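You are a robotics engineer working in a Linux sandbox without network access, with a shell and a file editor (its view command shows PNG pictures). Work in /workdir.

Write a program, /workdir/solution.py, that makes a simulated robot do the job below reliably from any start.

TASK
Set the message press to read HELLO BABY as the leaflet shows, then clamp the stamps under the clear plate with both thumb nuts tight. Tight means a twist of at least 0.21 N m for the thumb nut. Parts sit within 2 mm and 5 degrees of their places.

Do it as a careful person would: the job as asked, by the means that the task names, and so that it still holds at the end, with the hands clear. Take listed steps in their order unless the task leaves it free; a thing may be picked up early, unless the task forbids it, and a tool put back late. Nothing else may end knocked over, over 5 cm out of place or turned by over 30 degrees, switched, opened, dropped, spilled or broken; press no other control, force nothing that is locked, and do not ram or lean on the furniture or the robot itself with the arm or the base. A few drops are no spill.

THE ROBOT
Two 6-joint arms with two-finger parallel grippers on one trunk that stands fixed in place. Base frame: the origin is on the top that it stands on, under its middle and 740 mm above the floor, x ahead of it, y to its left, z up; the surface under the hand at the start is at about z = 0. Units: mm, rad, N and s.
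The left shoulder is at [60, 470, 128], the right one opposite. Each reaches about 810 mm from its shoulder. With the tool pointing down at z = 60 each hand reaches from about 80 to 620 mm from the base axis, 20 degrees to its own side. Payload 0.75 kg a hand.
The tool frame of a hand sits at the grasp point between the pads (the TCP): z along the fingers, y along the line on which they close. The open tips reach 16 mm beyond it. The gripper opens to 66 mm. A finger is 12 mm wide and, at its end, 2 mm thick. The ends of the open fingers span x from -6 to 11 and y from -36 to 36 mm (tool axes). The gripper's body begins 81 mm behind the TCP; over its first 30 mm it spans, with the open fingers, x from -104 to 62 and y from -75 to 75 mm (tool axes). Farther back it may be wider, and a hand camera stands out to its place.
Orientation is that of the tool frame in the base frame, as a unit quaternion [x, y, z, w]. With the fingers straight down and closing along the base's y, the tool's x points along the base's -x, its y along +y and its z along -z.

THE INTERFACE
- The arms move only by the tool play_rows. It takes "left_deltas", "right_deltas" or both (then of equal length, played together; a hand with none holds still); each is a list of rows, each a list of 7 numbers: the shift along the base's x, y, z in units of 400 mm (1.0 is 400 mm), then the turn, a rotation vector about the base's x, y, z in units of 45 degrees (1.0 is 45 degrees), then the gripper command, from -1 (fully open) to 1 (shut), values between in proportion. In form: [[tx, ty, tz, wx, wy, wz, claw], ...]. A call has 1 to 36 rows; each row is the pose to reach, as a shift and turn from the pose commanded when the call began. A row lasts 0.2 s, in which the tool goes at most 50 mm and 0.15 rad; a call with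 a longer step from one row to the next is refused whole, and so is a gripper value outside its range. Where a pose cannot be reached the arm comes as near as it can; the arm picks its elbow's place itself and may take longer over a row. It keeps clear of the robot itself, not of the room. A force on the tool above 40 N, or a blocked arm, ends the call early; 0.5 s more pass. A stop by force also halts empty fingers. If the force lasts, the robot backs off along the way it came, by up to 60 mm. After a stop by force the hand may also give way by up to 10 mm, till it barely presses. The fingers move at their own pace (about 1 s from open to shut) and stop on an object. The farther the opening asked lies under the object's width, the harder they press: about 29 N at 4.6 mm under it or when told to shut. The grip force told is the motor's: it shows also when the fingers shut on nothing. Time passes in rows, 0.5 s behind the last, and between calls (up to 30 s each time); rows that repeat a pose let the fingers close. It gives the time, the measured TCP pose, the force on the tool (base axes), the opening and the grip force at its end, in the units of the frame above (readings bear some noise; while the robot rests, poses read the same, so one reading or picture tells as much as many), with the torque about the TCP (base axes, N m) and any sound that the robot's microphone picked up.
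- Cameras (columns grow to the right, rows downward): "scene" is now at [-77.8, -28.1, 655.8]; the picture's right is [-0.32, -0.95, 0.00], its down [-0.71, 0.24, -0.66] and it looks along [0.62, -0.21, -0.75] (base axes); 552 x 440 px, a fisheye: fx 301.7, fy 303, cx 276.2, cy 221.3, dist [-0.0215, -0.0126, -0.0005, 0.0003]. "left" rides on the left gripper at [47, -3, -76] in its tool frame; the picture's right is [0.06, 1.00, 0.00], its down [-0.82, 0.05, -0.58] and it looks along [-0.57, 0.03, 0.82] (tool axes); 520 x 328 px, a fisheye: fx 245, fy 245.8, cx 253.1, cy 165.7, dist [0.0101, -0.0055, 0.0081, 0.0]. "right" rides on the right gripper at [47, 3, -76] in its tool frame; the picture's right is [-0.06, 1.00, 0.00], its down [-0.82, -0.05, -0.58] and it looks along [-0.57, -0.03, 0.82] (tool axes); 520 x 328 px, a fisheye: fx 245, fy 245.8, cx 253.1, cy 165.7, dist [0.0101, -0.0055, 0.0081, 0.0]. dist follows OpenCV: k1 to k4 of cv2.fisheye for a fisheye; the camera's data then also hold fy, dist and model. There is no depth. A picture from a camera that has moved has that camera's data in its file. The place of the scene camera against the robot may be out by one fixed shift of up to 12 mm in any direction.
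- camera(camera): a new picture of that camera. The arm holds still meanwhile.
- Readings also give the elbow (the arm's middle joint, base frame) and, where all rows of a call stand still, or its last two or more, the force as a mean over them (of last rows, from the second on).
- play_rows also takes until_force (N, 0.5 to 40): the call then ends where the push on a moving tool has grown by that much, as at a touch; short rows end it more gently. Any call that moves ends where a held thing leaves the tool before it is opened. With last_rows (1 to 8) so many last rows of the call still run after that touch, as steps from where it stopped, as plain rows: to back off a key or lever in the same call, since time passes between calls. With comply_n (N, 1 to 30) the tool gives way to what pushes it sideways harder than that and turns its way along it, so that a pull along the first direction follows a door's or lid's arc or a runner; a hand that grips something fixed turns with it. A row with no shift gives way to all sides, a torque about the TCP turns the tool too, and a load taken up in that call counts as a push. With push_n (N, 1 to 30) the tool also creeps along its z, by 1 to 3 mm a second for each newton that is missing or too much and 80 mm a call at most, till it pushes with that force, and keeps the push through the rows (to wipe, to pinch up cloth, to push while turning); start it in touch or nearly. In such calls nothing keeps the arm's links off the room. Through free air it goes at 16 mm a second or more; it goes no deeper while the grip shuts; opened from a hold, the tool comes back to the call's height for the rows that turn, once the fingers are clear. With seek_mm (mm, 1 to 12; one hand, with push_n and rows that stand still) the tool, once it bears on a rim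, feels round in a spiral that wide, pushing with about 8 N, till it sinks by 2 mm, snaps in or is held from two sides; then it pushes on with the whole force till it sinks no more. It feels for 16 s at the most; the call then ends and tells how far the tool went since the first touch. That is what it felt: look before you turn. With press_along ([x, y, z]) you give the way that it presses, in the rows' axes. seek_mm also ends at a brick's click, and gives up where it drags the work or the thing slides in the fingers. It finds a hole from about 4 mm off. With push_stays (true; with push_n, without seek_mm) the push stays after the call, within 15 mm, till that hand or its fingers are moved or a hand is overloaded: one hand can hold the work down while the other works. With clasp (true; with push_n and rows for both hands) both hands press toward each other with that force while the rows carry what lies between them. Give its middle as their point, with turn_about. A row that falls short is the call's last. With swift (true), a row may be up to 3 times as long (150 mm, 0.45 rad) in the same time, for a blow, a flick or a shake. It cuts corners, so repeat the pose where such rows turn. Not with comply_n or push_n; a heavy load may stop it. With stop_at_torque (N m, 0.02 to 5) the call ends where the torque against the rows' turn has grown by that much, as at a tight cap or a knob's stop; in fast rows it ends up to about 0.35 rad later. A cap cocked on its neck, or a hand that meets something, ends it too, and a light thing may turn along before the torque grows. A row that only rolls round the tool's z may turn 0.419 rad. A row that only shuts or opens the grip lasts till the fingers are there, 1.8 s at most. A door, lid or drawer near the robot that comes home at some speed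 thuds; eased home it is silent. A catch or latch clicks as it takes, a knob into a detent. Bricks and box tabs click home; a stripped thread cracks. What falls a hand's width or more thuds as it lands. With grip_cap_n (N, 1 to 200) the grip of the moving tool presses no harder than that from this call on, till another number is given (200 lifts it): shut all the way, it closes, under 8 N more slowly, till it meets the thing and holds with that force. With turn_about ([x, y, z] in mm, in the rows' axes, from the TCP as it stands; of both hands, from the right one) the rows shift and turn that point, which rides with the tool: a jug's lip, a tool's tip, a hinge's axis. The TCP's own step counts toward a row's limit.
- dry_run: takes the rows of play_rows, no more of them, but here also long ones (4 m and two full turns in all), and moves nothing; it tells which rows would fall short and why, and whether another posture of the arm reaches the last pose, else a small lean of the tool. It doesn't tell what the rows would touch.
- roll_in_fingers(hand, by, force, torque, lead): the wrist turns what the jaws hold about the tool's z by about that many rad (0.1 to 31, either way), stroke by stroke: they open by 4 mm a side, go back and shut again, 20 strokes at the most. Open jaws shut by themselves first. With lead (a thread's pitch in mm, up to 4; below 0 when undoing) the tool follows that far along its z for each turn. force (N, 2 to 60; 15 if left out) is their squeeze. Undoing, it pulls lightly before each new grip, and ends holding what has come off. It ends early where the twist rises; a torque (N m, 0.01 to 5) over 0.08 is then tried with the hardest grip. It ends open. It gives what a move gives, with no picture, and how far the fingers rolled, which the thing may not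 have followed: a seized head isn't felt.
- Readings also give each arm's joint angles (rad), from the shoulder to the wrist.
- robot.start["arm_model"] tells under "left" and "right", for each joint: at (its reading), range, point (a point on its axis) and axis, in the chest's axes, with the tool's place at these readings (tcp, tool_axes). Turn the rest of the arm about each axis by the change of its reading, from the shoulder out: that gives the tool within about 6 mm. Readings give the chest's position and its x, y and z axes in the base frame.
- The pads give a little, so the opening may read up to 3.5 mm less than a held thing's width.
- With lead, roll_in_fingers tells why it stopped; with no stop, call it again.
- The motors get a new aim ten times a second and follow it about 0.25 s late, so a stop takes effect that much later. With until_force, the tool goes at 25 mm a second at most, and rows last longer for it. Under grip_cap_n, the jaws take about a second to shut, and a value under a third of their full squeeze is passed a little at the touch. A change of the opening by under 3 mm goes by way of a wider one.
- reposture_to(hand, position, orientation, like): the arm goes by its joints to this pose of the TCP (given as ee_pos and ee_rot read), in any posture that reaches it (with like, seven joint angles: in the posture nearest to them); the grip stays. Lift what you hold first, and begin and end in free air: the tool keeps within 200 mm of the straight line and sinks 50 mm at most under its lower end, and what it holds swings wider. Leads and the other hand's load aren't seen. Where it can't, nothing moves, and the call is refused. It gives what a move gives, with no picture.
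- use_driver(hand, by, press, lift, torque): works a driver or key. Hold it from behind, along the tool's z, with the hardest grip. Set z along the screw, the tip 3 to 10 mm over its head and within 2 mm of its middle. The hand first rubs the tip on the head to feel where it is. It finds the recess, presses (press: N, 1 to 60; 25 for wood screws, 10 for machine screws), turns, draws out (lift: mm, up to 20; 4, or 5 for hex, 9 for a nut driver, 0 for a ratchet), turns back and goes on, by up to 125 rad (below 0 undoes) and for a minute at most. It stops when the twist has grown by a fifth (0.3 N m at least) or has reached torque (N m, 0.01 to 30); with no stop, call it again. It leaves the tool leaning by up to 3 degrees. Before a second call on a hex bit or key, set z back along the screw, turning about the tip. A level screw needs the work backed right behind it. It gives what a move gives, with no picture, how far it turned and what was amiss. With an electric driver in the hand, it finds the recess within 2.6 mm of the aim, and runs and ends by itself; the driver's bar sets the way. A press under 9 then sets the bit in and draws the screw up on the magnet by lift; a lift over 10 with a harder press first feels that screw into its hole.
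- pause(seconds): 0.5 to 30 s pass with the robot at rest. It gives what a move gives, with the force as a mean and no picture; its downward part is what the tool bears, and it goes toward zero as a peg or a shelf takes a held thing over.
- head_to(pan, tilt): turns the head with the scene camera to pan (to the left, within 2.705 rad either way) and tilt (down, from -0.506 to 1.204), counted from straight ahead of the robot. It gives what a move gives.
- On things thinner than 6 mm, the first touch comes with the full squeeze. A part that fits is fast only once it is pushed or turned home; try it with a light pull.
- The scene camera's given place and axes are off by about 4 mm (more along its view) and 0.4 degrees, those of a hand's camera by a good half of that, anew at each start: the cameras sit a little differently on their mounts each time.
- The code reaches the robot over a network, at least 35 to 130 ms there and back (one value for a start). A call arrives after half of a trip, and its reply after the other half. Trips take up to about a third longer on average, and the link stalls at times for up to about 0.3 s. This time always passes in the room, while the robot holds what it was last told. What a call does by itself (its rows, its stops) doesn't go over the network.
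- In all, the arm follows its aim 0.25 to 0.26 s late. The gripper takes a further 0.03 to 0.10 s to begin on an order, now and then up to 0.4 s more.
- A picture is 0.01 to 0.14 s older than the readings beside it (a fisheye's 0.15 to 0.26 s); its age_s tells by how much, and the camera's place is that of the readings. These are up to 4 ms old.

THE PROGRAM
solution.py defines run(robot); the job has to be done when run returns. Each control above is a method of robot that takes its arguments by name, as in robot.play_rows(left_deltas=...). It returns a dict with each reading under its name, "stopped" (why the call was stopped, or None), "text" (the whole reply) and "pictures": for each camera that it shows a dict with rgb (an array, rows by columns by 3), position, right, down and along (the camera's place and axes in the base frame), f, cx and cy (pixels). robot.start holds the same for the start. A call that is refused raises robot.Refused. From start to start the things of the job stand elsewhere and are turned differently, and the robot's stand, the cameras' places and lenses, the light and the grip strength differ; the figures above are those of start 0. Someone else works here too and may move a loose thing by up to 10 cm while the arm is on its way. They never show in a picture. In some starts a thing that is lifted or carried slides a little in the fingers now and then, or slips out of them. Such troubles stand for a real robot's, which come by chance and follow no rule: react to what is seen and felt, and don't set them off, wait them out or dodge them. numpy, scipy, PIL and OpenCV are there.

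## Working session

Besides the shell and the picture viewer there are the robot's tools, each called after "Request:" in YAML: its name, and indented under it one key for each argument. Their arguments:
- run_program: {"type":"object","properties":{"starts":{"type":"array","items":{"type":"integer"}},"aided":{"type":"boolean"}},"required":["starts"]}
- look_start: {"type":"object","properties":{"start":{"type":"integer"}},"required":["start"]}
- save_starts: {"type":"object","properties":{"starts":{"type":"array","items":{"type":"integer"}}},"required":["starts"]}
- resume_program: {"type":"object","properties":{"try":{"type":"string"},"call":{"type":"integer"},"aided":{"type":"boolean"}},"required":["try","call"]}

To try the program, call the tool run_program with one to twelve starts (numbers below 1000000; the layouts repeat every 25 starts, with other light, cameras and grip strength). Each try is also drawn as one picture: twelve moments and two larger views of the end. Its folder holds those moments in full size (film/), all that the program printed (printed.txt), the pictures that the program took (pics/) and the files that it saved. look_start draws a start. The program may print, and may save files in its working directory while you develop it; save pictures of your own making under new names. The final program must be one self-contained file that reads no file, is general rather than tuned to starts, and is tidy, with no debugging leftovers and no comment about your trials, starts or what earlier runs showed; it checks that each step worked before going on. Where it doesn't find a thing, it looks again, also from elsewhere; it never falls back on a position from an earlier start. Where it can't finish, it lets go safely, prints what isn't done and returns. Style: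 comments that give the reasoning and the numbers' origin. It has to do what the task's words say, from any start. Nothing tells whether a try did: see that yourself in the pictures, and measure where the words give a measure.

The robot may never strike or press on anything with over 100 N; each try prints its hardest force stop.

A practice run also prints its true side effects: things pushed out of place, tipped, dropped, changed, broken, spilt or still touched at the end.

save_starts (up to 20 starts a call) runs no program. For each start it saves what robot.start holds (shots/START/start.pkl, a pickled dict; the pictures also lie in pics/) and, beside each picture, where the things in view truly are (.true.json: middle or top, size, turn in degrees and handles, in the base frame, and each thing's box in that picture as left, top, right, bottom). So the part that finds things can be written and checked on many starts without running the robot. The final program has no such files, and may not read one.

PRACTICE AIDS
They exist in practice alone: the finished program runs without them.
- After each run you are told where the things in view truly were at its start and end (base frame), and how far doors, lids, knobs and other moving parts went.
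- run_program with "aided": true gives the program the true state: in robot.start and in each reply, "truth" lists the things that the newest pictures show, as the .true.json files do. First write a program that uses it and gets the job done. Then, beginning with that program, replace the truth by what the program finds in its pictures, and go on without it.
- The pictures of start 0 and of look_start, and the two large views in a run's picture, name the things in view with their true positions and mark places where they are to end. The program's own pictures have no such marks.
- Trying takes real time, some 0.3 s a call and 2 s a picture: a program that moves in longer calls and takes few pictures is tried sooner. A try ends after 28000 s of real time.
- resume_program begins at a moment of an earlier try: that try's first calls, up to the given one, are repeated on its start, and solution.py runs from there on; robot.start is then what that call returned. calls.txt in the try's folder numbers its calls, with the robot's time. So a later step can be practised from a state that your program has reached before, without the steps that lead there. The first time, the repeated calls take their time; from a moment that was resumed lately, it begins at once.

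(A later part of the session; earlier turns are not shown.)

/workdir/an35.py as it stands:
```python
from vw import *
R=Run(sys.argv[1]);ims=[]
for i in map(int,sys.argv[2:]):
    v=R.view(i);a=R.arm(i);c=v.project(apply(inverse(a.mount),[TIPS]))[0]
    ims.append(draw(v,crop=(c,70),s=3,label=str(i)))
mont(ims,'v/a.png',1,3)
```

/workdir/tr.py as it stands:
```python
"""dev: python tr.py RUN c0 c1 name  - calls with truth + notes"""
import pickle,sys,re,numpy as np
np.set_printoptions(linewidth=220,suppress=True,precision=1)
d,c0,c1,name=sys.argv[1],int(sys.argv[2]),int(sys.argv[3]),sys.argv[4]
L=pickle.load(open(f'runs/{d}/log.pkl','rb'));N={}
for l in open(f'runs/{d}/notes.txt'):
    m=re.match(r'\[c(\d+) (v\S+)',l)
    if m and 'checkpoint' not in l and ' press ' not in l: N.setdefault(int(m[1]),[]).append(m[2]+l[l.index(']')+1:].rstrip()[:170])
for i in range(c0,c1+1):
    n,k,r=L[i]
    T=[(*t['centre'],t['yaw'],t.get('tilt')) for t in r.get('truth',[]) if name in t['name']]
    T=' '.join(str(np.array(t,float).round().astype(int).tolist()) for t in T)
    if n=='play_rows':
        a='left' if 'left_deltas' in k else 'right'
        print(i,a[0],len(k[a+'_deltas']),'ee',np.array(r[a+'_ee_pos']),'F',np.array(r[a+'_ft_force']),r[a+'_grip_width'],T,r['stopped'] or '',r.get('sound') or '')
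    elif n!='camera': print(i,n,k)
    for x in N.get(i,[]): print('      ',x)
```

```bash
cd /workdir && python tr.py 016_start35 104 118 "letter l" | cut -c1-230;  python tr.py 016_start35 296 345 "letter h" | grep -v "upright\|measure stamp [EBALOY]"| cut -c1-200; python an35.py 016_start35 46 47 49 52 54 57 60 62 64
```

```text
       v43   load 0.54 0.54 [-0.53 -0.72 -0.92  0.56 14.31  2.09] 25.0
       v43 insert 0 0.9 [-0.61 -0.88 -0.69 -0.33 13.59  6.84] -0.64
105 r 2 ee [ 264.5 -122.8   41.4] F [0.7 2.3 6.6] 25.0 [181, 13, 11, -55, 90] [267, -129, 23, -90, 2]  
106 r 2 ee [ 264.1 -123.    40.4] F [-0.2  0.5  2.6] 34.1 [181, 13, 11, -55, 90] [267, -129, 22, -90, 0]  
107 r 5 ee [ 263.6 -122.8   75.5] F [ 0.   0.6 -5. ] 34.1 [181, 13, 11, -55, 90] [267, -129, 22, -90, 0]  
       v44   upright L L 0.94 0.71 0.58
       v44 measure stamp L [-0.34 -0.71 -0.87  1.14  6.72 17.41]
       v44 seated? stamp L L [-0.34 -0.71 -0.87  1.14  6.72 17.41]
       v44 MOVE stamp [189.83  15.5   11.44] right 20.0 40.7 False [106.5  20. ]
109 r 36 ee [177.1  30.4  56.5] F [-0.1  1.   3.4] 40.8 [181, 13, 11, -55, 90] [267, -129, 22, -90, 0]  
       v45   upright L L 0.57 0.19 0.08
       v45   upright L L 0.48 0.23 0.32
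       v45   tipped [(0.79, None, [-0.7, 0.7, 0.0]), (0.78, None, [-0.7, 0.7, 0.0]), (0.65, None, [0.7, -0.7, 0.0]), (0.64, None, [-0.7, 0.7, 0.0])]
       v45 measure stamp [ -4.11   3.01   3.18  33.65 -14.08  -7.4 ]
111 r 4 ee [170.6  28.2  50.3] F [ 2.3 12.2 -1.9] 40.8 [181, 13, 11, -55, 90] [267, -129, 22, -90, 0]  
       v46   upright Y Y 0.63 0.34 6.99
       v46   upright Y Y 0.63 0.32 6.99
       v46   tipped [(0.75, None, [-0.7, 0.7, 0.0]), (0.75, None, [-0.7, 0.7, 0.0]), (0.71, None, [-0.7, 0.7, 0.0]), (0.58, None, [-0.7, -0.7, 0.0])]
       v46 measure stamp [  0.49   1.59  -0.35  10.2  -12.49   7.49]
113 r 5 ee [170.8  27.6  30.1] F [-0.1  1.5  2.3] 40.8 [181, 13, 11, -55, 90] [267, -129, 22, -90, 0]  
114 r 2 ee [170.8  27.5  29.6] F [-0.7  1.2  4.9] 24.6 [181, 13, 11, 50, 90] [267, -129, 22, -90, 0]  
       v46 gripped stamp 24.6 2.06
       v47   load 0.7 0.72 [-0.08  2.75 -0.68  3.36 11.66 -5.38] 24.6
116 r 26 ee [122.1  22.9  54.1] F [1.3 1.6 2.9] 24.6 [122, 12, 36, -28, 91] [267, -129, 22, -90, 0]  
       v48   load 0.72 0.73 [-0.09  0.45  0.05 11.5   2.74  6.86] 24.6
118 r 5 ee [119.9  21.5  30. ] F [-0.7 -0.7  2.1] 24.6 [119, 11, 12, 0, 92] [267, -129, 22, -90, 0]  
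       v48   down 1 -1.72
296 r 10 ee [ 238.  -128.5  111.8] F [-3.1 -6.8 -1.4] 65.7 [267, -78, 22, 90, 0]  
       v110 measure stamp H [-1.78 -2.35  3.8  -6.78  1.88  8.63]
       v110 seated? stamp H H [-1.78 -2.35  3.8  -6.78  1.88  8.63]
       v110 seated? stamp E E [ 0.2   0.48 -0.06 12.48 -2.56  2.46]
       v110 seated? stamp L L [ -0.61  -0.9    1.9  -10.54 -12.11 -21.83]
       v110 seated? stamp L L [ -0.43   0.1    1.81  13.81 -12.78  -8.92]
       v110 seated? stamp O O [ -0.91   0.27   3.05   0.55 -11.04  13.38]
       v110 seated? stamp B B [ -0.17   5.73  -2.03 217.52  20.93 -28.51]
       v110 seated? stamp A A [-0.6  -0.31  2.   12.24 -2.65 -1.18]
       v110 seated? stamp B B [  0.16  -0.69   0.56 -10.78  -6.24   4.3 ]
       v110 seated? stamp Y Y [ 0.38  0.17  0.77 -0.69 -7.67  3.32]
298 r 16 ee [ 249.1 -114.9  112.9] F [-3.5 -6.  -0.7] 65.7 [267, -78, 22, 90, 0]  
       v111 measure stamp H [-0.04  0.53 -0.62  5.64 -0.35  2.96]
       v111 seated? stamp H H [-0.04  0.53 -0.62  5.64 -0.35  2.96]
       v111 seated? stamp O L [ -0.14   0.12  -1.96  -1.13  -0.38 119.77]
       v111 seated? stamp B B [ -1.53   3.59  -1.74 128.27  40.72  -7.66]
       v111 seated? stamp A A [-0.26  0.26  0.98 16.65  5.69 -3.75]
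300 r 6 ee [ 248.9 -131.9  112.5] F [ 3.1  8.3 -0.3] 65.7 [267, -78, 22, 90, 0]  
       v112 seated? stamp O O [-0.04  0.11 -0.63  6.52  2.92 16.39]
       v112 seated? stamp B B [ -2.27   6.18  -3.09 207.88  46.09  13.84]
302 r 6 ee [227.3 -86.2 103. ] F [-2.  -6.5 -0.6] 65.7 [267, -78, 22, 90, 0]  
304 r 17 ee [213.2 -88.  113.1] F [ 2.5  6.  -0.5] 65.7 [267, -78, 22, 90, 0]  
       v114 seated? stamp B B [ -1.28  -1.32   3.87 -11.29   8.42 -14.31]
306 r 9 ee [217.1 -92.3 115.4] F [ 2.1  6.4 -0.7] 65.7 [267, -78, 22, 90, 0]  
       v115 seated? stamp B B [-0.11  0.69 -0.76 20.88  9.91 -5.13]
308 r 9 ee [ 238.6 -127.7  113.3] F [3.3 8.3 0.6] 65.7 [267, -78, 22, 90, 0]  
       v116 measure stamp H [ -1.1   -1.78   2.94  -5.69 -10.54  -7.76]
       v116 seated? stamp H H [ -1.1   -1.78   2.94  -5.69 -10.54  -7.76]
       v116 seated? stamp E E [ 0.24  0.7  -0.31 17.45 -0.31  6.61]
       v116 seated? stamp L L [ -0.61  -0.97   1.79 -15.77  -9.97  -6.99]
       v116 seated? stamp L L [-0.61 -0.06  2.01 10.28 -8.82 -0.56]
       v116 seated? stamp O O [ -0.63   0.22   2.61   0.44 -13.94  17.3 ]
       v116 seated? stamp B B [-0.17 -1.04  1.67  3.93 -0.18 -8.93]
       v116 seated? stamp A A [-0.64 -0.17  1.5   9.18  1.17 -0.76]
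       v116 seated? stamp B B [ 0.23  0.43 -0.87 22.01 -2.61 22.94]
       v116 seated? stamp Y Y [ 0.38  0.19  0.56  0.93 -5.52  8.02]
310 r 16 ee [ 270.2 -139.6  113.8] F [-5.2 -5.5 -1.5] 65.7 [267, -78, 22, 90, 0]  
       v117 measure stamp H [-1.66  2.44 -3.32  3.57 21.78  8.62]
       v117 seated? stamp H H [-1.66  2.44 -3.32  3.57 21.78  8.62]
       v117 seated? stamp L L [-1.59  0.22 -3.16 -5.4  20.62 -4.92]
       v117 seated? stamp O O [ 0.54  0.04  1.67 -1.96 -7.56  9.71]
312 r 6 ee [ 272.5 -113.6  109.7] F [-4.5 -7.2 -1.1] 65.7 [267, -78, 22, 90, 0]  
       v118 measure stamp H [ -4.06   6.08  -3.49 192.4  131.61  49.45]
       v118 seated? stamp H H [ -4.06   6.08  -3.49 192.4  131.61  49.45]
       v118 seated? stamp L L [-0.27 -0.32 -0.19  0.37  4.79 27.38]
314 r 5 ee [269.1 -71.  105.7] F [-2.7 -6.  -0.4] 65.7 [267, -78, 22, 90, 0]  
       v119 measure stamp H [   0.     -5.77    1.04 -192.03   -7.04  -38.52]
       v119 TROUBLE the fingers find no room at the stamp H
316 r 2 ee [269.  -70.5 105.6] F [-2.5 -5.1  0.4] 65.7 [267, -78, 22, 90, 0]  
317 r 5 ee [268.  -71.  139.1] F [-0.2  0.3 -4.3] 65.7 [267, -78, 22, 90, 0]  
318 r 5 ee [268.9 -74.5 165.9] F [ 0.1  0.7 -4.6] 65.7 [267, -78, 22, 90, 0]  
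       v120 stock [('stamp', [306.0, 592.0], 0.033), ('stamp', [266.0, 576.0], 0.032), ('stamp', [286.0, 594.0], 0.024), ('stamp', [228.0, 580.0], 0.03), ('stamp', [264.0, -64.0], 0
320 r 6 ee [270.6 -72.1 112.9] F [0.  1.2 2.6] 65.7 [267, -78, 22, 90, 0]  
       v121 measure stamp H [ 1.81 -3.99 -2.6   7.99 -1.65 13.36]
322 r 17 ee [258.3 -77.4 115.3] F [3.6 6.6 0.5] 65.7 [267, -78, 22, 90, 0]  
       v122 measure stamp H [-1.06 -1.    3.13 -7.79  8.28 -7.58]
       v122 seated? stamp H H [-1.06 -1.    3.13 -7.79  8.28 -7.58]
324 r 9 ee [260.7 -79.6 115.1] F [3.9 9.4 0.5] 65.7 [267, -78, 22, 90, 0]  
       v123 measure stamp H [ 0.16  0.89 -1.43 18.36 -4.28 -4.64]
       v123 seated? stamp H H [ 0.16  0.89 -1.43 18.36 -4.28 -4.64]
326 r 9 ee [ 240.4 -126.7  113. ] F [ 3.2  7.2 -1. ] 65.7 [267, -78, 22, 90, 0]  
       v124 measure stamp H [-1.25 -1.76  2.94 -6.08 -2.47 -8.21]
       v124 seated? stamp H H [-1.25 -1.76  2.94 -6.08 -2.47 -8.21]
       v124 seated? stamp E E [-0.01  0.44  0.21 15.6   2.44  5.64]
       v124 seated? stamp L L [ -0.82  -1.07   2.17 -15.65  -5.57 -25.78]
       v124 seated? stamp L L [ -0.23  -0.     1.16   9.78  -8.47 -12.61]
       v124 seated? stamp O O [-0.68  0.08  2.46 -3.58 -7.38 11.69]
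       v124 seated? stamp B B [ -0.68   5.23  -1.6  202.54  37.96 -28.33]
       v124 seated? stamp A A [-0.76 -0.39  1.86  5.03  5.84  1.65]
       v124 seated? stamp B B [-0.06 -0.44  0.27 -2.5   4.92  6.69]
       v124 seated? stamp Y Y [ 0.17  0.17  0.45 -0.02  3.19  1.81]
328 r 16 ee [ 258.7 -121.8  112.2] F [-3.3 -6.1 -1.5] 65.7 [267, -78, 22, 90, 0]  
       v125 measure stamp H [-0.57 -0.01  0.44  3.41 14.59 47.73]
       v125 seated? stamp H H [-0.57 -0.01  0.44  3.41 14.59 47.73]
       v125 seated? stamp L L [-0.7   0.19 -0.15 10.05 21.57 16.85]
       v125 seated? stamp O O [ -0.43  -0.47  -1.88 -12.53  11.04  24.23]
       v125 seated? stamp B B [ -2.48   4.49  -2.36 156.21  65.9   -8.96]
330 r 6 ee [227.1 -84.9 110.4] F [-2.7 -6.7 -1.4] 65.7 [267, -78, 22, 90, 0]  
       v126 seated? stamp B B [  0.15   0.14  -0.06  12.91  -3.52 -13.28]
       v126 MOVE plate [410.45  44.51   0.95] right 2.51 42.4 True [ 244.55 -119.89]
332 r 17 ee [406.3  37.3  68. ] F [1.4 4.  3.4] 43.1 [267, -78, 22, 90, 0]  
       v127   plate 0.96
       v127 measure plate [ 4.94 -2.44  0.51 -4.28  2.72 -4.31]
334 r 3 ee [402.   43.   64.6] F [6.1 7.  1.8] 43.1 [267, -78, 22, 90, 0]  
       v128   plate 0.95
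       v128 measure plate [ 0.13  0.95 -0.05  2.41 -2.91 -1.52]
336 r 5 ee [400.3  39.9  39.4] F [-2.8 -2.7  1.4] 43.1 [267, -78, 22, 90, 0]  
337 r 2 ee [400.6  39.1  37.1] F [-3.6 -6.9  0.4] 26.8 [267, -78, 22, 90, 0]  
       v128 gripped plate 26.8 -3.04
       v129   load 0.82 0.82 [-0.61 -1.44  1.19 -3.74 -5.1  -0.8 ] 26.8
339 r 34 ee [ 246.9 -116.8   94.7] F [-3.  -8.3 -2.6] 26.8 [267, -78, 22, 90, 0]  
       v130   load 0.74 0.74 [-0.21  0.06 -0.17 -0.39  4.85 -0.08] 26.8
341 r 4 ee [ 246.8 -114.2   79.9] F [0.6 0.2 2.6] 26.8 [267, -78, 22, 90, 0]  
       v131   load 0.67 0.68 [ 0.07 -0.07  0.43 -6.79 -1.06 -0.19] 26.8
       v131 insert 0 11.3 [ 0.33  0.63 13.11 -6.63  3.57  0.02] 0.67
343 r 3 ee [ 247.  -114.2   77.1] F [ 0.4 -0.4  2.6] 26.8 [267, -78, 22, 90, 0]  
       v132   load 0.61 0.61 [-0.34 -0.2   0.4  -3.71 -0.15 -1.58] 26.8
       v132 insert 0 8.5 [ -0.03   0.44  10.49 -11.7   -0.75  -1.53] 1.59
345 r 4 ee [ 246.9 -114.1   68.3] F [ 0.  -0.4  3. ] 26.8 [267, -78, 22, 90, 0]  
```

View /workdir/v/a.png

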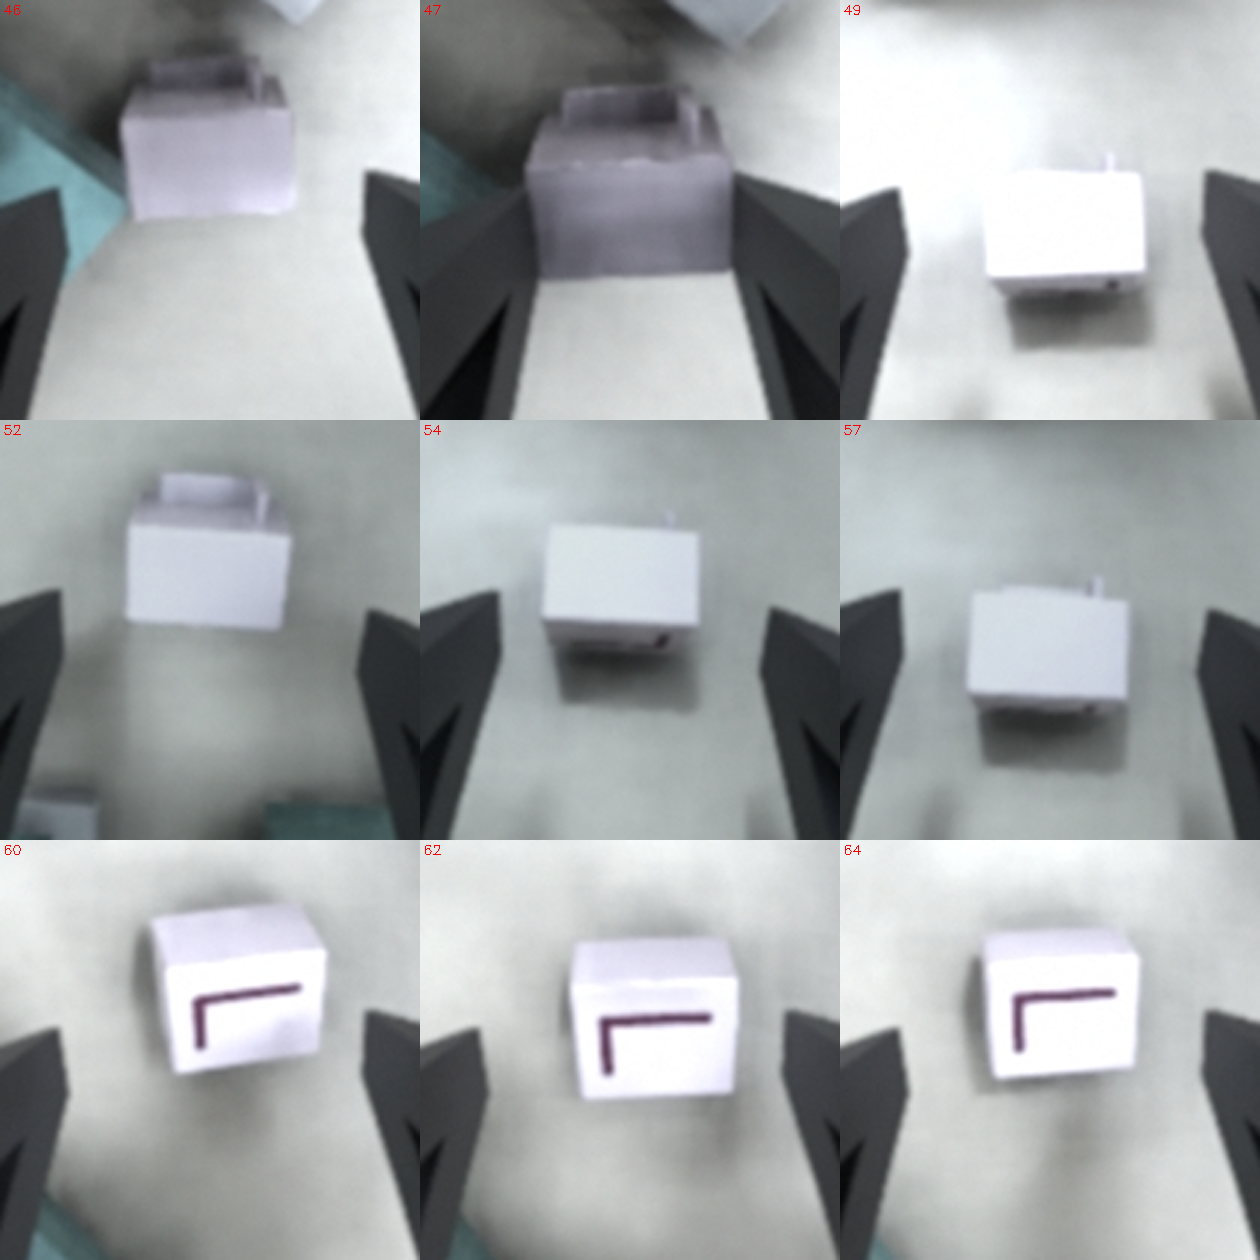

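```bash
cd /workdir && cat > an38.py <<'E'
import glob,re,sys,numpy as np,collections
np.set_printoptions(linewidth=220,suppress=True,precision=1)
for d in sorted(glob.glob(sys.argv[1])):
    prev='';S=collections.Counter();tries=collections.Counter();first=False
    for l in open(d+'/notes.txt'):
        w=l[l.index(']')+1:].split()
        if not w: continue
        if w[0]=='MOVE': cur=' '.join(w[1:3]);n=0
        if w[0]=='load':
            v=np.array(re.findall(r'-?\d+\.?\d*',l[l.rindex('[')+1:l.rindex(']')]),float)
            if prev!='gripped' and (np.abs(v[:3]).max()>1.5 or np.abs(v[3:]).max()>45): print(d[5:],cur,l.strip())
        if w[0]=='seated?':
            v=re.findall(r'-?\d+\.?\d*',l[l.rindex('[')+1:]) if l.count('[')>1 else None
            ok=v is not None and np.abs(np.array(v[:3],float)).max()<2 and np.linalg.norm(np.array(v[3:],float))<87
            S[('first' if first else 'later',w[1],bool(ok))]+=1
            if first and not ok: print('    ',d[5:],l.strip())
            first=False
        if w[0]=='insert': first=True
        if w[0] not in('press','upright','nut','plate'): prev=w[0]
    print(d[5:],{k:v for k,v in S.items() if not k[2]})
E
python an38.py 'runs/01[56]*' | cut -c1-170
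```

```text
015_start26 stamp L [c110 v42 t202]   load 0.68 0.81 [-0.18  1.27  0.39 89.15  6.5   7.42] 24.8
015_start26 stamp L [c123 v47 t222]   load 0.54 0.73 [  0.41  -1.71  -0.74 -90.96 -17.83  -2.4 ] 24.6
015_start26 stamp A [c162 v62 t292]   load 0.82 0.88 [ -0.33  -0.82   1.73 -19.32   9.29  -4.59] 24.9
015_start26 stamp Y [c216 v78 t401]   load 0.68 0.78 [ 0.44  1.75 -0.95 68.21 -2.37 12.3 ] 25.1
015_start26 {('later', 'stamp', False): 2}
015_start27 stamp A [c184 v76 t308]   load 0.7 0.81 [ -0.01  -1.8   -0.84 -66.72  -2.72   6.38] 25.0
015_start27 {('later', 'stamp', False): 2}
015_start31 stamp Y [c221 v84 t371]   load 0.62 0.74 [  0.12   3.08  -1.18 128.35  -3.28  -1.7 ] 25.1
015_start31 {('later', 'stamp', False): 2}
015_start44 stamp L [c96 v39 t175]   load 0.65 0.74 [  0.1    2.37  -0.65 113.49  -5.23   0.93] 24.8
015_start44 stamp L [c110 v44 t198]   load 0.67 0.75 [  0.01  -2.12   0.69 -84.12   0.14  -6.32] 24.9
015_start44 stamp L [c122 v50 t208]   load 0.6 0.77 [  0.26   1.05   1.41 101.59  -1.08  -5.87] 24.9
015_start44 {('later', 'stamp', False): 2}
016_start25 stamp L [c120 v48 t205]   load 0.49 0.59 [-0.34 -0.8  -1.89 17.39  6.02  7.81] 24.9
016_start25 stamp L [c149 v58 t263]   load 0.69 0.75 [-0.35 -1.68  2.43 11.18 17.07 -8.41] 24.8
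016_start25 plate [250.16 [c253 v96 t441]   load 0.87 0.88 [-0.02 -0.2  -5.27 -7.42  8.55 22.64] 26.9
016_start25 {('later', 'stamp', False): 2}
016_start29 stamp L [c94 v38 t176]   load 0.65 0.73 [ 0.12 -1.64  2.58 -7.18  0.05 -1.51] 24.6
     016_start29 [c151 v57 t273] seated? stamp B B [ -2.34   1.07   0.45  56.97 108.74  17.73]
016_start29 stamp B [c204 v80 t349]   load 0.7 0.72 [ -0.27  -1.5    1.91  -9.98   6.54 -12.69] 24.9
016_start29 {('first', 'stamp', False): 1}
016_start30 stamp L [c101 v41 t184]   load 0.83 0.84 [0.11 0.76 1.61 1.26 3.27 6.33] 24.9
016_start30 stamp L [c103 v42 t185]   load 0.5 0.7 [ 0.09 -2.19 -3.86 -9.   -9.87 -8.63] 24.9
     016_start30 [c121 v48 t216] seated? stamp L L [ -0.2   -2.12   2.67 -27.92   7.65  -9.55]
016_start30 stamp O [c131 v52 t235]   load 0.55 0.85 [ -3.16   0.01  -0.47   3.52 169.11  -3.26] 20.6
016_start30 stamp Y [c202 v77 t355]   load 0.66 0.68 [-0.63  1.39  1.9   1.49  3.6  -6.16] 25.0
016_start30 stamp Y [c204 v78 t357]   load 0.93 0.94 [  0.56  -1.71  -1.96 -12.08   0.97   4.76] 25.0
016_start30 {('first', 'stamp', False): 1, ('later', 'stamp', False): 2}
016_start33 {}
016_start34 {}
     016_start35 [c348 v133 t627] seated? plate None [ -1.46  -1.29   5.57 -19.58  -5.43  -7.98]
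016_start35 {('later', 'stamp', False): 20, ('first', 'plate', False): 1}
016_start36 stamp L [c95 v38 t168]   load 0.73 0.83 [   0.05   -3.52    2.73 -155.93    0.18   -9.69] 25.0
016_start36 {('later', 'stamp', False): 4}
016_start37 stamp E [c79 v32 t154]   load 0.93 0.94 [ 0.08  0.22 -1.61 19.97 -5.78 -2.46] 24.9
016_start37 nut [ [c254 v94 t451]   load 0.87 0.88 [-0.65 -0.39 -2.98  3.78 -4.54 -0.46] 25.4
016_start37 {('later', 'stamp', False): 4}
016_start39 stamp L [c117 v48 t197]   load 0.76 0.81 [ 0.12 -0.32 -2.52 -3.74  8.4   2.44] 24.7
016_start39 nut [ [c270 v101 t465]   load 0.88 0.92 [-0.08  0.25 -1.95 26.93  8.94 -2.81] 25.3
016_start39 nut [ [c373 v119 t656]   load 0.91 0.93 [-0.09  0.24 -2.01 23.67  7.86  1.72] 25.3
016_start39 {}
016_start40 stamp E [c79 v32 t154]   load 0.85 0.89 [  0.21  -0.19  -2.08 -35.13  -4.84   3.63] 25.0
016_start40 stamp L [c119 v45 t225]   load 0.86 0.85 [ 0.1  -0.54 -1.8   5.92 -6.27 15.21] 24.7
016_start40 stamp O [c132 v50 t242]   load 0.84 0.85 [  0.04  -0.41  -1.96 -16.26   3.17   1.36] 24.8
016_start40 stamp B [c157 v61 t268]   load 0.87 0.87 [-0.2  -0.21 -2.02 -8.93  7.19 -0.18] 24.8
016_start40 stamp B [c188 v73 t312]   load 0.74 0.73 [  0.16   0.08  -1.58 -20.94  -6.6    4.74] 24.4
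016_start40 {('later', 'stamp', False): 2}
016_start41 stamp H [c76 v31 t159]   load 0.62 0.8 [ -2.59   0.08  -1.42   3.48 143.7   -1.12] 20.9
016_start41 stamp O [c177 v59 t356]   load 0.62 0.73 [  0.25  -1.79  -2.25 -23.11  -1.19  -6.18] 24.6
     016_start41 [c195 v65 t391] seated? stamp B B [ -2.22   0.91  -0.2   42.35 103.45  17.41]
016_start41 {('first', 'stamp', False): 1, ('later', 'stamp', False): 2}
016_start42 stamp O [c170 v67 t294]   load 0.61 0.74 [-0.31  2.15 -2.65 22.69  7.83 -5.83] 24.9
016_start42 stamp B [c181 v71 t313]   load 0.83 0.88 [  0.1   -0.25  -2.42 -14.56   4.08  -4.22] 24.8
016_start42 stamp A [c201 v79 t343]   load 0.81 0.82 [ 0.02  0.28 -2.   15.28  0.08 -1.73] 24.6
016_start42 stamp Y [c239 v95 t395]   load 0.3 0.78 [ 0.07 -1.52  7.77 14.26 -6.29 -3.8 ] 24.9
016_start42 stamp Y [c271 v111 t421]   load 0.62 0.72 [ -0.07  -1.59  -1.89 -18.5   -1.6   -0.11] 24.9
     016_start42 [c299 v121 t480] seated? plate None [ -0.16  -0.51   3.23 -30.05  52.26  -1.4 ]
016_start42 nut [380.33 [c341 v136 t610]   load 0.93 0.96 [ -0.26  -0.11  -2.12 -13.14  28.34  -0.27] 25.2
016_start42 {('later', 'stamp', False): 3, ('first', 'plate', False): 1, ('later', 'plate', False): 2}
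```

```bash
cd /workdir && python tr.py 016_start42 280 335 "plate" | cut -c1-200;  python tr.py 016_start35 345 354 "plate" | cut -c1-200
```

```text
       v114   upright L L 0.97 0.83 0.44
       v114 measure stamp L [-0.35 -0.12 -1.39  1.1  12.37 -4.93]
       v114 seated? stamp L L [-0.35 -0.12 -1.39  1.1  12.37 -4.93]
       v114   upright Y Y 0.95 0.84 15.1
       v114 measure stamp Y [   3.79   -0.65    1.5    -3.81 -258.71    0.26]
       v114 seated? stamp Y Y [   3.79   -0.65    1.5    -3.81 -258.71    0.26]
281 l 23 ee [300.  475.9 225.7] F [-3.7 -0.2 -4.6] 65.8 [367, 294, 18, -90, 0]  
282 r 19 ee [225.4 -30.5 114.9] F [-2.2 -7.3 -0.8] 65.9 [367, 294, 18, -90, 0]  
       v115   upright Y Y 0.96 0.75 0.18
       v115 measure stamp Y [-1.24  0.52  0.35  4.36  9.69 55.02]
       v115 seated? stamp Y Y [-1.24  0.52  0.35  4.36  9.69 55.02]
       v115 MOVE plate [369.52 300.75   0.48] left 0.58 42.4 True [248.64  26.89]
284 r 19 ee [ 288.2 -475.4  225.1] F [-3.8  0.8 -4.2] 65.9 [367, 294, 18, -90, 0]  
285 l 11 ee [369.5 289.1  68.3] F [ 1.5 -0.3  1.8] 42.7 [367, 294, 18, -90, 0]  
       v116   plate 0.92
       v116 measure plate [-0.34  0.18  0.71  0.28  8.7  -0.45]
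287 l 5 ee [369.3 287.1  40.3] F [ 0.1 -1.3  3.7] 42.7 [367, 294, 18, -90, 0]  
288 l 2 ee [368.4 287.8  39. ] F [ 0.1 -0.7  4.5] 27.0 [367, 294, 18, -90, 0]  
       v116 gripped plate 27.0 -2.24
       v117   load 0.84 0.84 [ 2.13  0.01  0.55 -1.2  -8.49  3.19] 27.0
290 l 14 ee [241.4   8.4  99.2] F [-3.2 10.  -2. ] 27.0 [245, 20, 78, -90, 0]  
       v118   load 0.78 0.78 [-0.1   0.13  0.09  3.94  2.86 -2.25] 27.0
292 l 4 ee [241.7   8.4  86.2] F [ 3.6 -6.4  1.1] 27.0 [245, 20, 65, -90, 1]  
       v119   load 0.89 0.89 [-0.   -0.16  0.04 -2.45 -0.64 -0.15] 27.0
       v119 insert 0 11.3 [ 1.15 -0.91 13.95 -3.76  0.24  4.22] 2.66
294 l 3 ee [241.1   9.   80.4] F [ 1.  -1.5  2. ] 27.0 [245, 20, 59, -90, 1]  
       v120   load 0.86 0.86 [ 0.01  0.1  -0.06 -1.69 -0.57  0.21] 27.0
       v120 insert 0 8.5 [ 0.58 -0.42  8.23 -8.74 -3.94  7.48] -0.05
296 l 4 ee [241.2   8.4  76.5] F [ 2.2 -2.6 11.1] 27.0 [245, 20, 56, -90, 1]  
297 l 2 ee [240.7   8.6  73. ] F [ 0.  -0.4  2.9] 35.8 [245, 20, 55, -90, 4]  
298 l 5 ee [241.2   8.8 105.7] F [ 0.2  0.  -4.4] 35.8 [245, 20, 55, -90, 4]  
       v121   plate 0.91
       v121 measure plate [ -0.16  -0.51   3.23 -30.05  52.26  -1.4 ]
       v121 seated? plate None [ -0.16  -0.51   3.23 -30.05  52.26  -1.4 ]
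300 l 6 ee [231.6   8.9 153.2] F [ 0.3  1.  -3.9] 65.8 [245, 20, 55, -90, 4]  
       v122   plate 0.85
       v122 measure plate [ -0.09  -0.39   3.14 -27.45  47.05  -1.56]
       v122 seated? plate None [ -0.09  -0.39   3.14 -27.45  47.05  -1.56]
302 l 16 ee [239.4  -0.9 155.1] F [-3.6 10.6 -2.1] 65.8 [245, 20, 55, -90, 4]  
       v123   plate 0.82
       v123 measure plate [-0.12 -2.12  9.1  -6.03 17.57 -1.47]
       v123 seated? plate None [-0.12 -2.12  9.1  -6.03 17.57 -1.47]
304 l 6 ee [240.3  -3.7 189.3] F [-3.8 10.2 -3.2] 65.8 [245, 20, 55, -90, 4]  
       v124   plate 0.82
       v124 measure plate [  0.9   -1.59   3.4  -12.98   1.04   1.41]
       v124 MOVE plate [248.66  22.44  46.72] left 0.13 42.4 True [248.64  26.89]
306 l 17 ee [243.3   5.8 110.8] F [ 1.1 -2.8  2.8] 41.8 [245, 20, 55, -90, 4]  
       v125   plate 0.93
       v125 measure plate [-1.88  4.35 -9.74 -3.35 36.79 -0.33]
308 l 4 ee [245.8  10.2 102.5] F [  3.9 -11.2   0.1] 41.8 [245, 20, 55, -90, 4]  
       v126   plate 0.92
       v126 measure plate [-0.21  0.21  0.35  0.41  1.84  1.61]
310 l 5 ee [245.1  10.6  76.9] F [ 0.  -0.7  2.4] 41.8 [245, 20, 55, -90, 4]  
311 l 2 ee [244.3  10.9  75.7] F [-0.5  3.4  1.5] 26.7 [245, 21, 54, -90, 4]  
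       v126 gripped plate 26.7 0.47
       v127   load 0.88 0.88 [ 0.54  0.14 -0.45  2.06  0.53  0.06] 26.7
313 l 6 ee [244.6   9.5 101.7] F [-3.6 10.3 -2.9] 26.7 [247, 21, 79, -90, 1]  
       v128   load 0.78 0.78 [-0.03  0.15 -0.15  0.04  2.52 -0.49] 26.7
315 l 4 ee [241.6   8.4  84.5] F [ 1.  -1.3  1.1] 26.7 [244, 20, 62, -90, 1]  
       v129   load 0.87 0.87 [ 0.01 -0.16  0.07 -0.16  0.4  -0.11] 26.7
       v129 insert 0 11.3 [ 0.21 -0.82 11.14 -4.47 -1.18 -1.35] -0.82
317 l 4 ee [241.6   8.3  74. ] F [ 1.  -0.8  4.7] 26.7 [244, 20, 52, -90, 1]  
318 l 2 ee [242.    7.9  72.6] F [1.5 1.  1.1] 35.8 [244, 20, 51, -90, 0]  
319 l 5 ee [241.5   8.5 107.6] F [ 0.6 -0.8 -4.5] 35.8 [244, 20, 51, -90, 0]  
       v130   plate 0.89
       v130 measure plate [ 0.14 -0.8  -0.01  1.96 -0.19 -1.23]
       v130 seated? plate None [ 0.14 -0.8  -0.01  1.96 -0.19 -1.23]
       v130 MOVE nut [ 313.96 -149.58    0.18] right 6.03 41.4 False [380.   0.]
321 l 16 ee [302.4 476.1 228.7] F [-3.2 -0.1 -2.3] 66.0 [244, 20, 51, -90, 0]  
322 r 14 ee [ 313.  -158.2   48.3] F [1.8 0.2 3.6] 41.8 [244, 20, 51, -90, 0]  
       v131   nut 0.89
       v131 measure nut [ -0.67  -1.57   0.46  11.61  -5.03 -20.11]
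324 r 5 ee [ 311.9 -159.    21. ] F [0.1 1.3 2.4] 41.8 [244, 20, 51, -90, 0]  
325 r 2 ee [ 312.  -159.    20.6] F [-1.4 -0.1  4.2] 25.3 [244, 20, 51, -90, 0]  
       v131 gripped nut 25.3 0.5
       v132   load 0.94 0.94 [ 0.33 -0.14 -0.06  3.27 11.67  3.97] 25.3
327 r 14 ee [379.5  -8.3  40.9] F [0.9 0.5 3. ] 25.3 [244, 20, 51, -90, 0]  
       v133   load 0.89 0.89 [-0.09 -0.02 -0.13  2.2   5.05 -3.6 ] 25.3
329 r 5 ee [378.9  -7.2  20.1] F [-4.4 -7.8  4.9] 25.3 [244, 20, 51, -90, 0]  
       v133   down 1 1.95
330 r 3 ee [379.   -7.1  20. ] F [-0.8 -2.   9.2] 25.3 [244, 20, 51, -90, 0]  
       v133   down 4 4.95
331 r 3 ee [378.8  -7.   20.2] F [-0.6 -2.  -2.2] 25.3 [244, 20, 51, -90, 0]  
332 r 2 ee [378.9  -7.   20.5] F [ 1.   1.3 -2.7] 34.2 [244, 20, 51, -90, 0]  
333 r 5 ee [377.8  -8.3  49.8] F [ 1.8  1.4 -4.6] 34.2 [244, 20, 51, -90, 0]  
       v133 MOVE nut [380.33   0.45   0.94] left 0.66 41.4 True [248.16 110.89]
334 r 18 ee [ 287.6 -475.   230. ] F [-0.2  1.4 -3.3] 66.1 [244, 20, 51, -90, 0]  
335 l 20 ee [370.8 -13.9  48.6] F [ 1.  -3.3  2.3] 40.9 [244, 20, 51, -90, 0]  
345 r 4 ee [ 246.9 -114.1   68.3] F [ 0.  -0.4  3. ] 26.8 [246, -129, 53, 90, 1]  
346 r 2 ee [ 246.4 -114.4   67.2] F [-0.6 -0.8  1.2] 36.2 [246, -129, 51, 90, 0]  
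347 r 5 ee [ 245.8 -115.1  102.8] F [-0.2 -0.9 -4.6] 36.2 [246, -129, 51, 90, 0]  
       v133   plate 0.72
       v133 measure plate [ -1.46  -1.29   5.57 -19.58  -5.43  -7.98]
       v133 seated? plate None [ -1.46  -1.29   5.57 -19.58  -5.43  -7.98]
349 r 7 ee [ 236.  -127.1  155.6] F [4.5 7.2 1. ] 65.9 [246, -129, 51, 90, 0]  
       v134   plate 0.74
       v134 measure plate [ 0.46  0.94 -0.71  1.29 -9.77  0.46]
       v134 seated? plate None [ 0.46  0.94 -0.71  1.29 -9.77  0.46]
       v134 MOVE nut [ 114.64 -276.54    0.23] right 0.41 41.4 True [244.42 -35.89]
351 r 16 ee [ 107.4 -270.9   45.1] F [2.3 0.4 3.8] 40.9 [246, -129, 51, 90, 0]  
       v135   nut 0.83
       v135 measure nut [ 0.72 -0.86 -0.25 19.51  7.92  4.  ]
353 r 5 ee [ 109.2 -273.3   20.3] F [-0.9  1.5  3.7] 40.9 [246, -129, 51, 90, 0]  
354 r 2 ee [ 109.2 -273.5   20. ] F [-1.3  0.2  4.5] 25.3 [246, -129, 51, 90, 0]  
       v135 gripped nut 25.3 0.49
```

```bash
cd /workdir && python tr.py 016_start42 229 279 "letter y" | cut -c1-200; python tr.py 016_start33 378 400 "nut" | cut -c1-200
```

```text
229 r 5 ee [221.8   9.2  74.1] F [ 0.6  0.2 -3.4] 33.7 [75, 98, 11, 113, 0]  
       v91   upright B B 0.98 0.85 0.88
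       v91 measure stamp B [-0.33  0.54 -0.27 15.95 12.95 -9.5 ]
       v91 seated? stamp B B [-0.33  0.54 -0.27 15.95 12.95 -9.5 ]
       v91 MOVE stamp Y [ 78.23 105.02   0.1 ] right 2.5 40.7 True [226.91 -11.59]
231 r 9 ee [ 74.2 104.8  72.3] F [-0.7 -2.2  1.9] 40.7 [75, 98, 11, 113, 0]  
       v92   upright Y Y 0.99 0.91 0.21
       v92 measure stamp Y [ 1.57  2.5  -2.65 -4.85  4.58 31.77]
233 r 4 ee [77.9 99.9 48.8] F [-1.1  9.   1.8] 40.7 [75, 98, 11, 113, 0]  
       v93   upright Y Y 0.99 0.78 0.16
       v93 measure stamp Y [ 0.69 -0.6  -0.22 -1.06  1.53 -3.59]
235 r 5 ee [76.6 99.8 20.2] F [ 0.3 -2.5  2. ] 40.7 [75, 98, 11, 113, 0]  
236 r 2 ee [76.7 98.8 17.6] F [0.6 1.1 2.8] 24.9 [76, 98, 11, 113, 0]  
       v93 gripped stamp Y 24.9 -11.84
       v94   load 0.23 0.3 [-0.    0.35 -1.11  6.35 -3.4  -1.95] 24.9
238 r 35 ee [226.5 -22.3  49.6] F [0.  1.5 3.4] 24.9 [225, -20, 40, -90, 0]  
       v95   load 0.3 0.78 [ 0.07 -1.52  7.77 14.26 -6.29 -3.8 ] 24.9
240 r 4 ee [224.9 -20.4  37.5] F [-2.7 -9.8  5.9] 24.9 [223, -18, 27, -90, 1]  
       v96   load 0.76 0.76 [ 0.13 -0.28 -0.13 -9.61 -4.18 -0.55] 24.9
       v96 insert 0 0.9 [ 1.15 -0.4   4.31 -4.09 -8.95 -0.52] 2.41
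242 r 3 ee [224.8 -20.3  37.5] F [ 0.7  0.7 13.2] 24.9 [223, -18, 27, -90, 1]  
       v97   load 0.77 0.77 [  0.08  -0.2   -0.03 -10.11  -2.9    0.35] 24.9
       v97 insert 0 -1.9 [  1.23  -0.51   4.23 -14.36 -16.02  -0.7 ] 5.21
244 r 4 ee [224.1 -21.5  49.3] F [ 1.3  0.5 -4.1] 24.9 [222, -19, 39, -90, 1]  
       v98   load 0.81 0.82 [-0.02  0.44  0.29 12.36 -0.21  3.29] 24.9
246 r 4 ee [222.7 -18.5  37.9] F [-1.2  1.1  7.3] 24.9 [221, -16, 28, -90, 0]  
       v99   load 0.61 0.6 [-0.27 -0.36 -0.45 -2.21  7.19  3.77] 24.9
       v99 insert 1 0.9 [-1.6   1.68  4.68  3.39  4.58  5.18] 3.23
248 r 3 ee [223.2 -17.5  38. ] F [-1.2  0.9 10.7] 24.9 [221, -15, 28, -90, 0]  
       v100   load 0.61 0.68 [-0.19 -0.32 -0.47 -1.26  6.45 -2.13] 24.9
       v100 insert 1 -1.9 [-1.49  2.13  4.11  5.5  10.43  2.25] 6.04
250 r 4 ee [222.5 -19.2  51. ] F [-1.6  0.6 -3.3] 24.9 [221, -17, 41, -90, 1]  
       v101   load 0.8 0.8 [ 0.05  0.38  0.3   8.2   0.18 -5.16] 24.9
252 r 4 ee [225.1 -20.3  37.4] F [0.1 0.2 6.6] 24.9 [223, -18, 27, -90, 1]  
       v102   load 0.76 0.76 [  0.06  -0.38  -0.19 -11.26  -1.49  -1.25] 24.9
       v102 insert 2 0.9 [ 0.74 -0.67  3.7  -8.31  0.12 -0.2 ] 2.65
254 r 3 ee [225.1 -20.3  37.3] F [ 1.5  1.9 12.9] 24.9 [223, -18, 27, -90, 1]  
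       v103   load 0.77 0.78 [ 0.06 -0.05  0.1  -7.08 -1.55 -2.77] 24.9
       v103 insert 2 -1.9 [  0.83  -0.72   3.74 -14.95  -3.39  -2.46] 5.17
256 r 4 ee [225.  -21.5  51.4] F [ 0.6  0.3 -4.7] 24.9 [223, -19, 42, -90, 1]  
       v104   load 0.83 0.84 [ 0.12  0.66  0.6  14.57 -3.82  3.7 ] 24.9
258 r 4 ee [224.3 -20.5  37.3] F [-0.9 -1.4  8. ] 24.9 [223, -18, 27, -90, 0]  
       v105   load 0.77 0.77 [ 0.1  -0.04  0.21 -7.67 -3.73 -3.63] 24.9
       v105 insert 3 0.9 [ 0.38 -0.17  4.67 -4.99 -9.14 -2.15] 2.83
260 r 3 ee [224.3 -20.4  37.3] F [ 0.3 -0.2 12. ] 24.9 [223, -18, 27, -90, 0]  
       v106   load 0.78 0.78 [ 0.04  0.01  0.19 -5.55 -1.22 -1.87] 24.9
       v106 insert 3 -1.9 [  0.41  -0.16   4.79  -9.55 -11.36  -4.62] 5.63
262 r 4 ee [224.2 -19.   51.9] F [ 1.1  3.2 -4.7] 24.9 [222, -17, 42, -90, 0]  
       v107   load 0.78 0.78 [ 0.    0.11 -0.11  8.61 -0.69  4.96] 24.9
264 r 4 ee [223.6 -20.3  37.6] F [-1.3  2.  10.8] 24.9 [222, -17, 27, -90, 0]  
       v108   load 0.8 0.69 [-0.4  -0.57 -0.72 -4.35  9.79 -0.11] 24.9
       v108 insert 4 0.9 [-0.88 -0.51  3.86 -4.71  2.73 -1.33] 3.34
266 r 3 ee [223.6 -20.2  37.6] F [-0.1  1.  13.5] 24.9 [222, -17, 27, -90, 0]  
       v109   load 0.81 0.81 [-0.09 -0.05 -0.04 -2.42  5.77 -2.97] 24.9
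       v109 insert 4 -1.9 [-0.99 -0.5   3.82 -5.35  7.95 -5.53] 6.55
268 r 4 ee [222.7 -20.4  50.4] F [-0.9  0.8 -4.1] 24.9 [221, -18, 41, -90, 1]  
       v110   load 0.79 0.79 [ 0.18  0.44  0.29 12.73 -2.89  3.3 ] 24.9
270 r 4 ee [226.1 -19.4  38. ] F [0.7 0.2 6.9] 24.9 [224, -17, 28, -90, 1]  
       v111   load 0.62 0.72 [ -0.07  -1.59  -1.89 -18.5   -1.6   -0.11] 24.9
       v111 insert 5 0.9 [  1.69  -1.02   2.76 -13.89  -5.6   -1.11] 3.11
272 r 2 ee [226.1 -19.4  37.9] F [ 1.4  2.2 10.4] 24.9 [224, -17, 28, -90, 1]  
273 r 2 ee [229.5 -19.6  37.5] F [3.7 2.3 8.5] 33.5 [225, -18, 26, -90, 10]  
274 r 5 ee [225.4 -20.7  67.8] F [ 0.7  0.1 -4.3] 33.8 [224, -18, 25, -90, 16]  
       v112   upright Y Y 0.97 0.61 0.18
       v112 measure stamp Y [ -1.49  -0.63   1.24  -1.34   3.15 -82.49]
       v112 seated? stamp Y Y [ -1.49  -0.63   1.24  -1.34   3.15 -82.49]
276 r 19 ee [ 288.8 -475.3  225.7] F [-3.8  1.5 -3.1] 65.9 [224, -18, 25, -90, 16]  
277 l 16 ee [236.8  17.  116.1] F [-2.1 10.3 -1.1] 65.8 [224, -18, 25, -90, 16]  
       v113   upright H H 0.97 0.9 0.38
       v113 measure stamp H [-0.2   0.12 -0.22  0.17  1.16  0.51]
       v113 seated? stamp H H [ 0.2  -0.12 -0.22 -0.17 -1.16  0.51]
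       v113   upright E E 0.97 0.91 0.34
       v113 measure stamp E [ 0.09  0.14 -0.38 -3.03  1.15  3.72]
       v113 seated? stamp E E [ 0.09  0.14 -0.38 -3.03  1.15  3.72]
       v113   upright L L 0.97 0.73 0.47
       v113 measure stamp L [ 0.28  0.17 -0.49  7.96  0.61 -4.19]
       v113 seated? stamp L L [ 0.28  0.17 -0.49  7.96  0.61 -4.19]
       v113   upright L L 0.96 0.72 0.7
       v113 measure stamp L [ 1.02 -1.07 -2.39 -4.77 -5.33 -2.13]
       v113 seated? stamp L L [ 1.02 -1.07 -2.39 -4.77 -5.33 -2.13]
       v113   upright O O 0.96 0.7 0.19
       v113 measure stamp O [-0.31  0.83 -1.16  1.51 -7.21  1.28]
       v113 seated? stamp O O [ 0.31 -0.83 -1.16 -1.51  7.21  1.28]
       v113   upright B B 0.97 0.98 0.21
       v113 measure stamp B [-0.01  0.22 -0.58  0.9   1.68  6.47]
       v113 seated? stamp B B [-0.01  0.22 -0.58  0.9   1.68  6.47]
       v113   upright A A 0.97 0.83 0.65
       v113 measure stamp A [  0.01  -0.57  -1.   -10.14   4.56  -5.49]
       v113 seated? stamp A A [  0.01  -0.57  -1.   -10.14   4.56  -5.49]
       v113   upright B B 0.97 0.91 0.12
       v113 measure stamp B [-0.2  -0.1  -0.24 -0.63  4.28  2.13]
       v113 seated? stamp B B [-0.2  -0.1  -0.24 -0.63  4.28  2.13]
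       v113   upright Y Y 0.86 0.73 0.97
       v113 measure stamp Y [ -0.49  -3.01  -0.95 -15.02   0.6  -12.47]
       v113 seated? stamp Y Y [ -0.49  -3.01  -0.95 -15.02   0.6  -12.47]
279 l 16 ee [245.8 -16.9 112.9] F [-3.   9.6 -0.4] 65.8 [224, -18, 25, -90, 16]  
378 r 2 ee [ 240.9 -163.3   59.6] F [1.4 0.5 0.7] 44.4 [245, -164, 47, -88, 0] [245, 4, 46, 140, 0]  
379 r 5 ee [ 240.9 -163.6   89.7] F [ 0.7 -0.6 -5.4] 44.4 [245, -164, 47, -88, 0] [245, 4, 46, 140, 0]  
380 r 16 ee [ 242.1 -161.1   93.3] F [ 2.   2.5 -1.4] 44.4 [245, -164, 47, -88, 0] [245, 4, 46, 140, 0]  
       v113   nut 0.87
       v113 measure nut [-0.4  -0.74 -0.68 -2.15  3.24 -6.29]
382 r 5 ee [ 242.  -162.    60.6] F [0.8 1.7 3.4] 44.4 [245, -164, 47, -88, 0] [245, 4, 46, 140, 0]  
383 r 2 ee [ 240.6 -161.    59.8] F [0.4 2.5 2.9] 25.5 [245, -165, 47, -88, 0] [245, 3, 46, 140, 0]  
       v113 regrip [  0.48 -84.12  41.13] 0.81 1.73 25.5 -2.59 -1.88
384 r 24 ee [ 241.  -161.9   59.1] F [2.4 4.  3.1] 24.9 [244, -165, 46, -43, 0] [244, 3, 46, 140, 0]  
385 r 2 ee [ 241.  -162.7   58.6] F [2.2 3.3 1. ] 44.2 [244, -165, 46, -43, 0] [244, 3, 46, 140, 0]  
386 r 5 ee [ 241.5 -162.1   89.1] F [-1.  -0.7 -5.1] 44.2 [244, -165, 46, -43, 0] [244, 3, 46, 140, 0]  
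387 r 16 ee [ 242.9 -160.3   92.5] F [ 2.1  4.3 -1.6] 44.2 [244, -165, 46, -43, 0] [244, 3, 46, 140, 0]  
       v114   nut 0.87
       v114 measure nut [ 0.21  1.52 -1.35  1.45 -1.69  6.66]
389 r 5 ee [ 238.5 -162.    59.6] F [2.2 0.6 2.5] 44.2 [244, -165, 46, -43, 0] [244, 3, 46, 140, 0]  
390 r 2 ee [ 237.5 -162.3   57.9] F [-0.8 -3.1  1.5] 25.2 [244, -165, 46, -42, 0] [244, 3, 46, 140, 0]  
       v114 regrip [  0.52 -84.08  40.36] 0.65 2.17 25.2 -2.6 -2.35
391 r 11 ee [ 241.9 -156.4   58.2] F [0.6 1.  0.4] 25.2 [244, -165, 46, -168, 0] [244, 3, 46, 140, 0] stopped in row 10 (right hand): the torque grew by the amount asked; the commanded pose is now the
       v114 TROUBLE the right arm was stopped: stopped in row 10 (right hand): the torque grew by the amount asked; the commanded pose is now the measured one
392 r 2 ee [ 241.8 -156.3   58.2] F [ 0.2  1.2 -0.7] 34.1 [244, -165, 46, -167, 0] [244, 3, 46, 140, 0]  
393 r 5 ee [ 241.3 -158.    92.1] F [ 0.1 -1.  -5.1] 34.1 [244, -165, 46, -167, 0] [244, 3, 46, 140, 0]  
394 r 22 ee [ 238.7 -158.5   86.5] F [0.6 1.9 3.1] 44.4 [244, -165, 46, -167, 0] [244, 3, 46, 140, 0]  
       v115   nut 0.87
       v115 measure nut [ -0.63  -0.71  -0.31  -0.73   0.73 176.87]
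396 r 7 ee [ 240.4 -163.    59.9] F [-0.6  1.8  3. ] 44.4 [244, -165, 46, -167, 0] [244, 3, 46, 140, 0]  
397 r 2 ee [ 239.4 -161.9   59.9] F [-1.1  2.5  5.2] 25.3 [244, -165, 46, -167, 0] [244, 3, 46, 140, 0]  
       v115 regrip [  0.6  -83.99  40.2 ] 0.77 12.43 25.3 -2.78 -0.53
398 r 3 ee [ 239.5 -161.6   59.9] F [-0.6 -0.3  1.1] 25.3 [244, -164, 46, -168, 0] [246, 4, 46, 140, 0]  
       v115   twist -2.74 0.48 0.35 25.3
399 r 3 ee [ 239.4 -161.5   59.8] F [-1.5 -1.4  2.9] 25.3 [244, -164, 46, -171, 0] [246, 4, 46, 140, 0]  
       v115   twist -2.7 0.56 0.43 25.3
400 r 2 ee [ 239.5 -163.    58.6] F [-0.7 -1.1  1.4] 44.7 [244, -164, 46, -171, 0] [246, 4, 46, 140, 0]  
```

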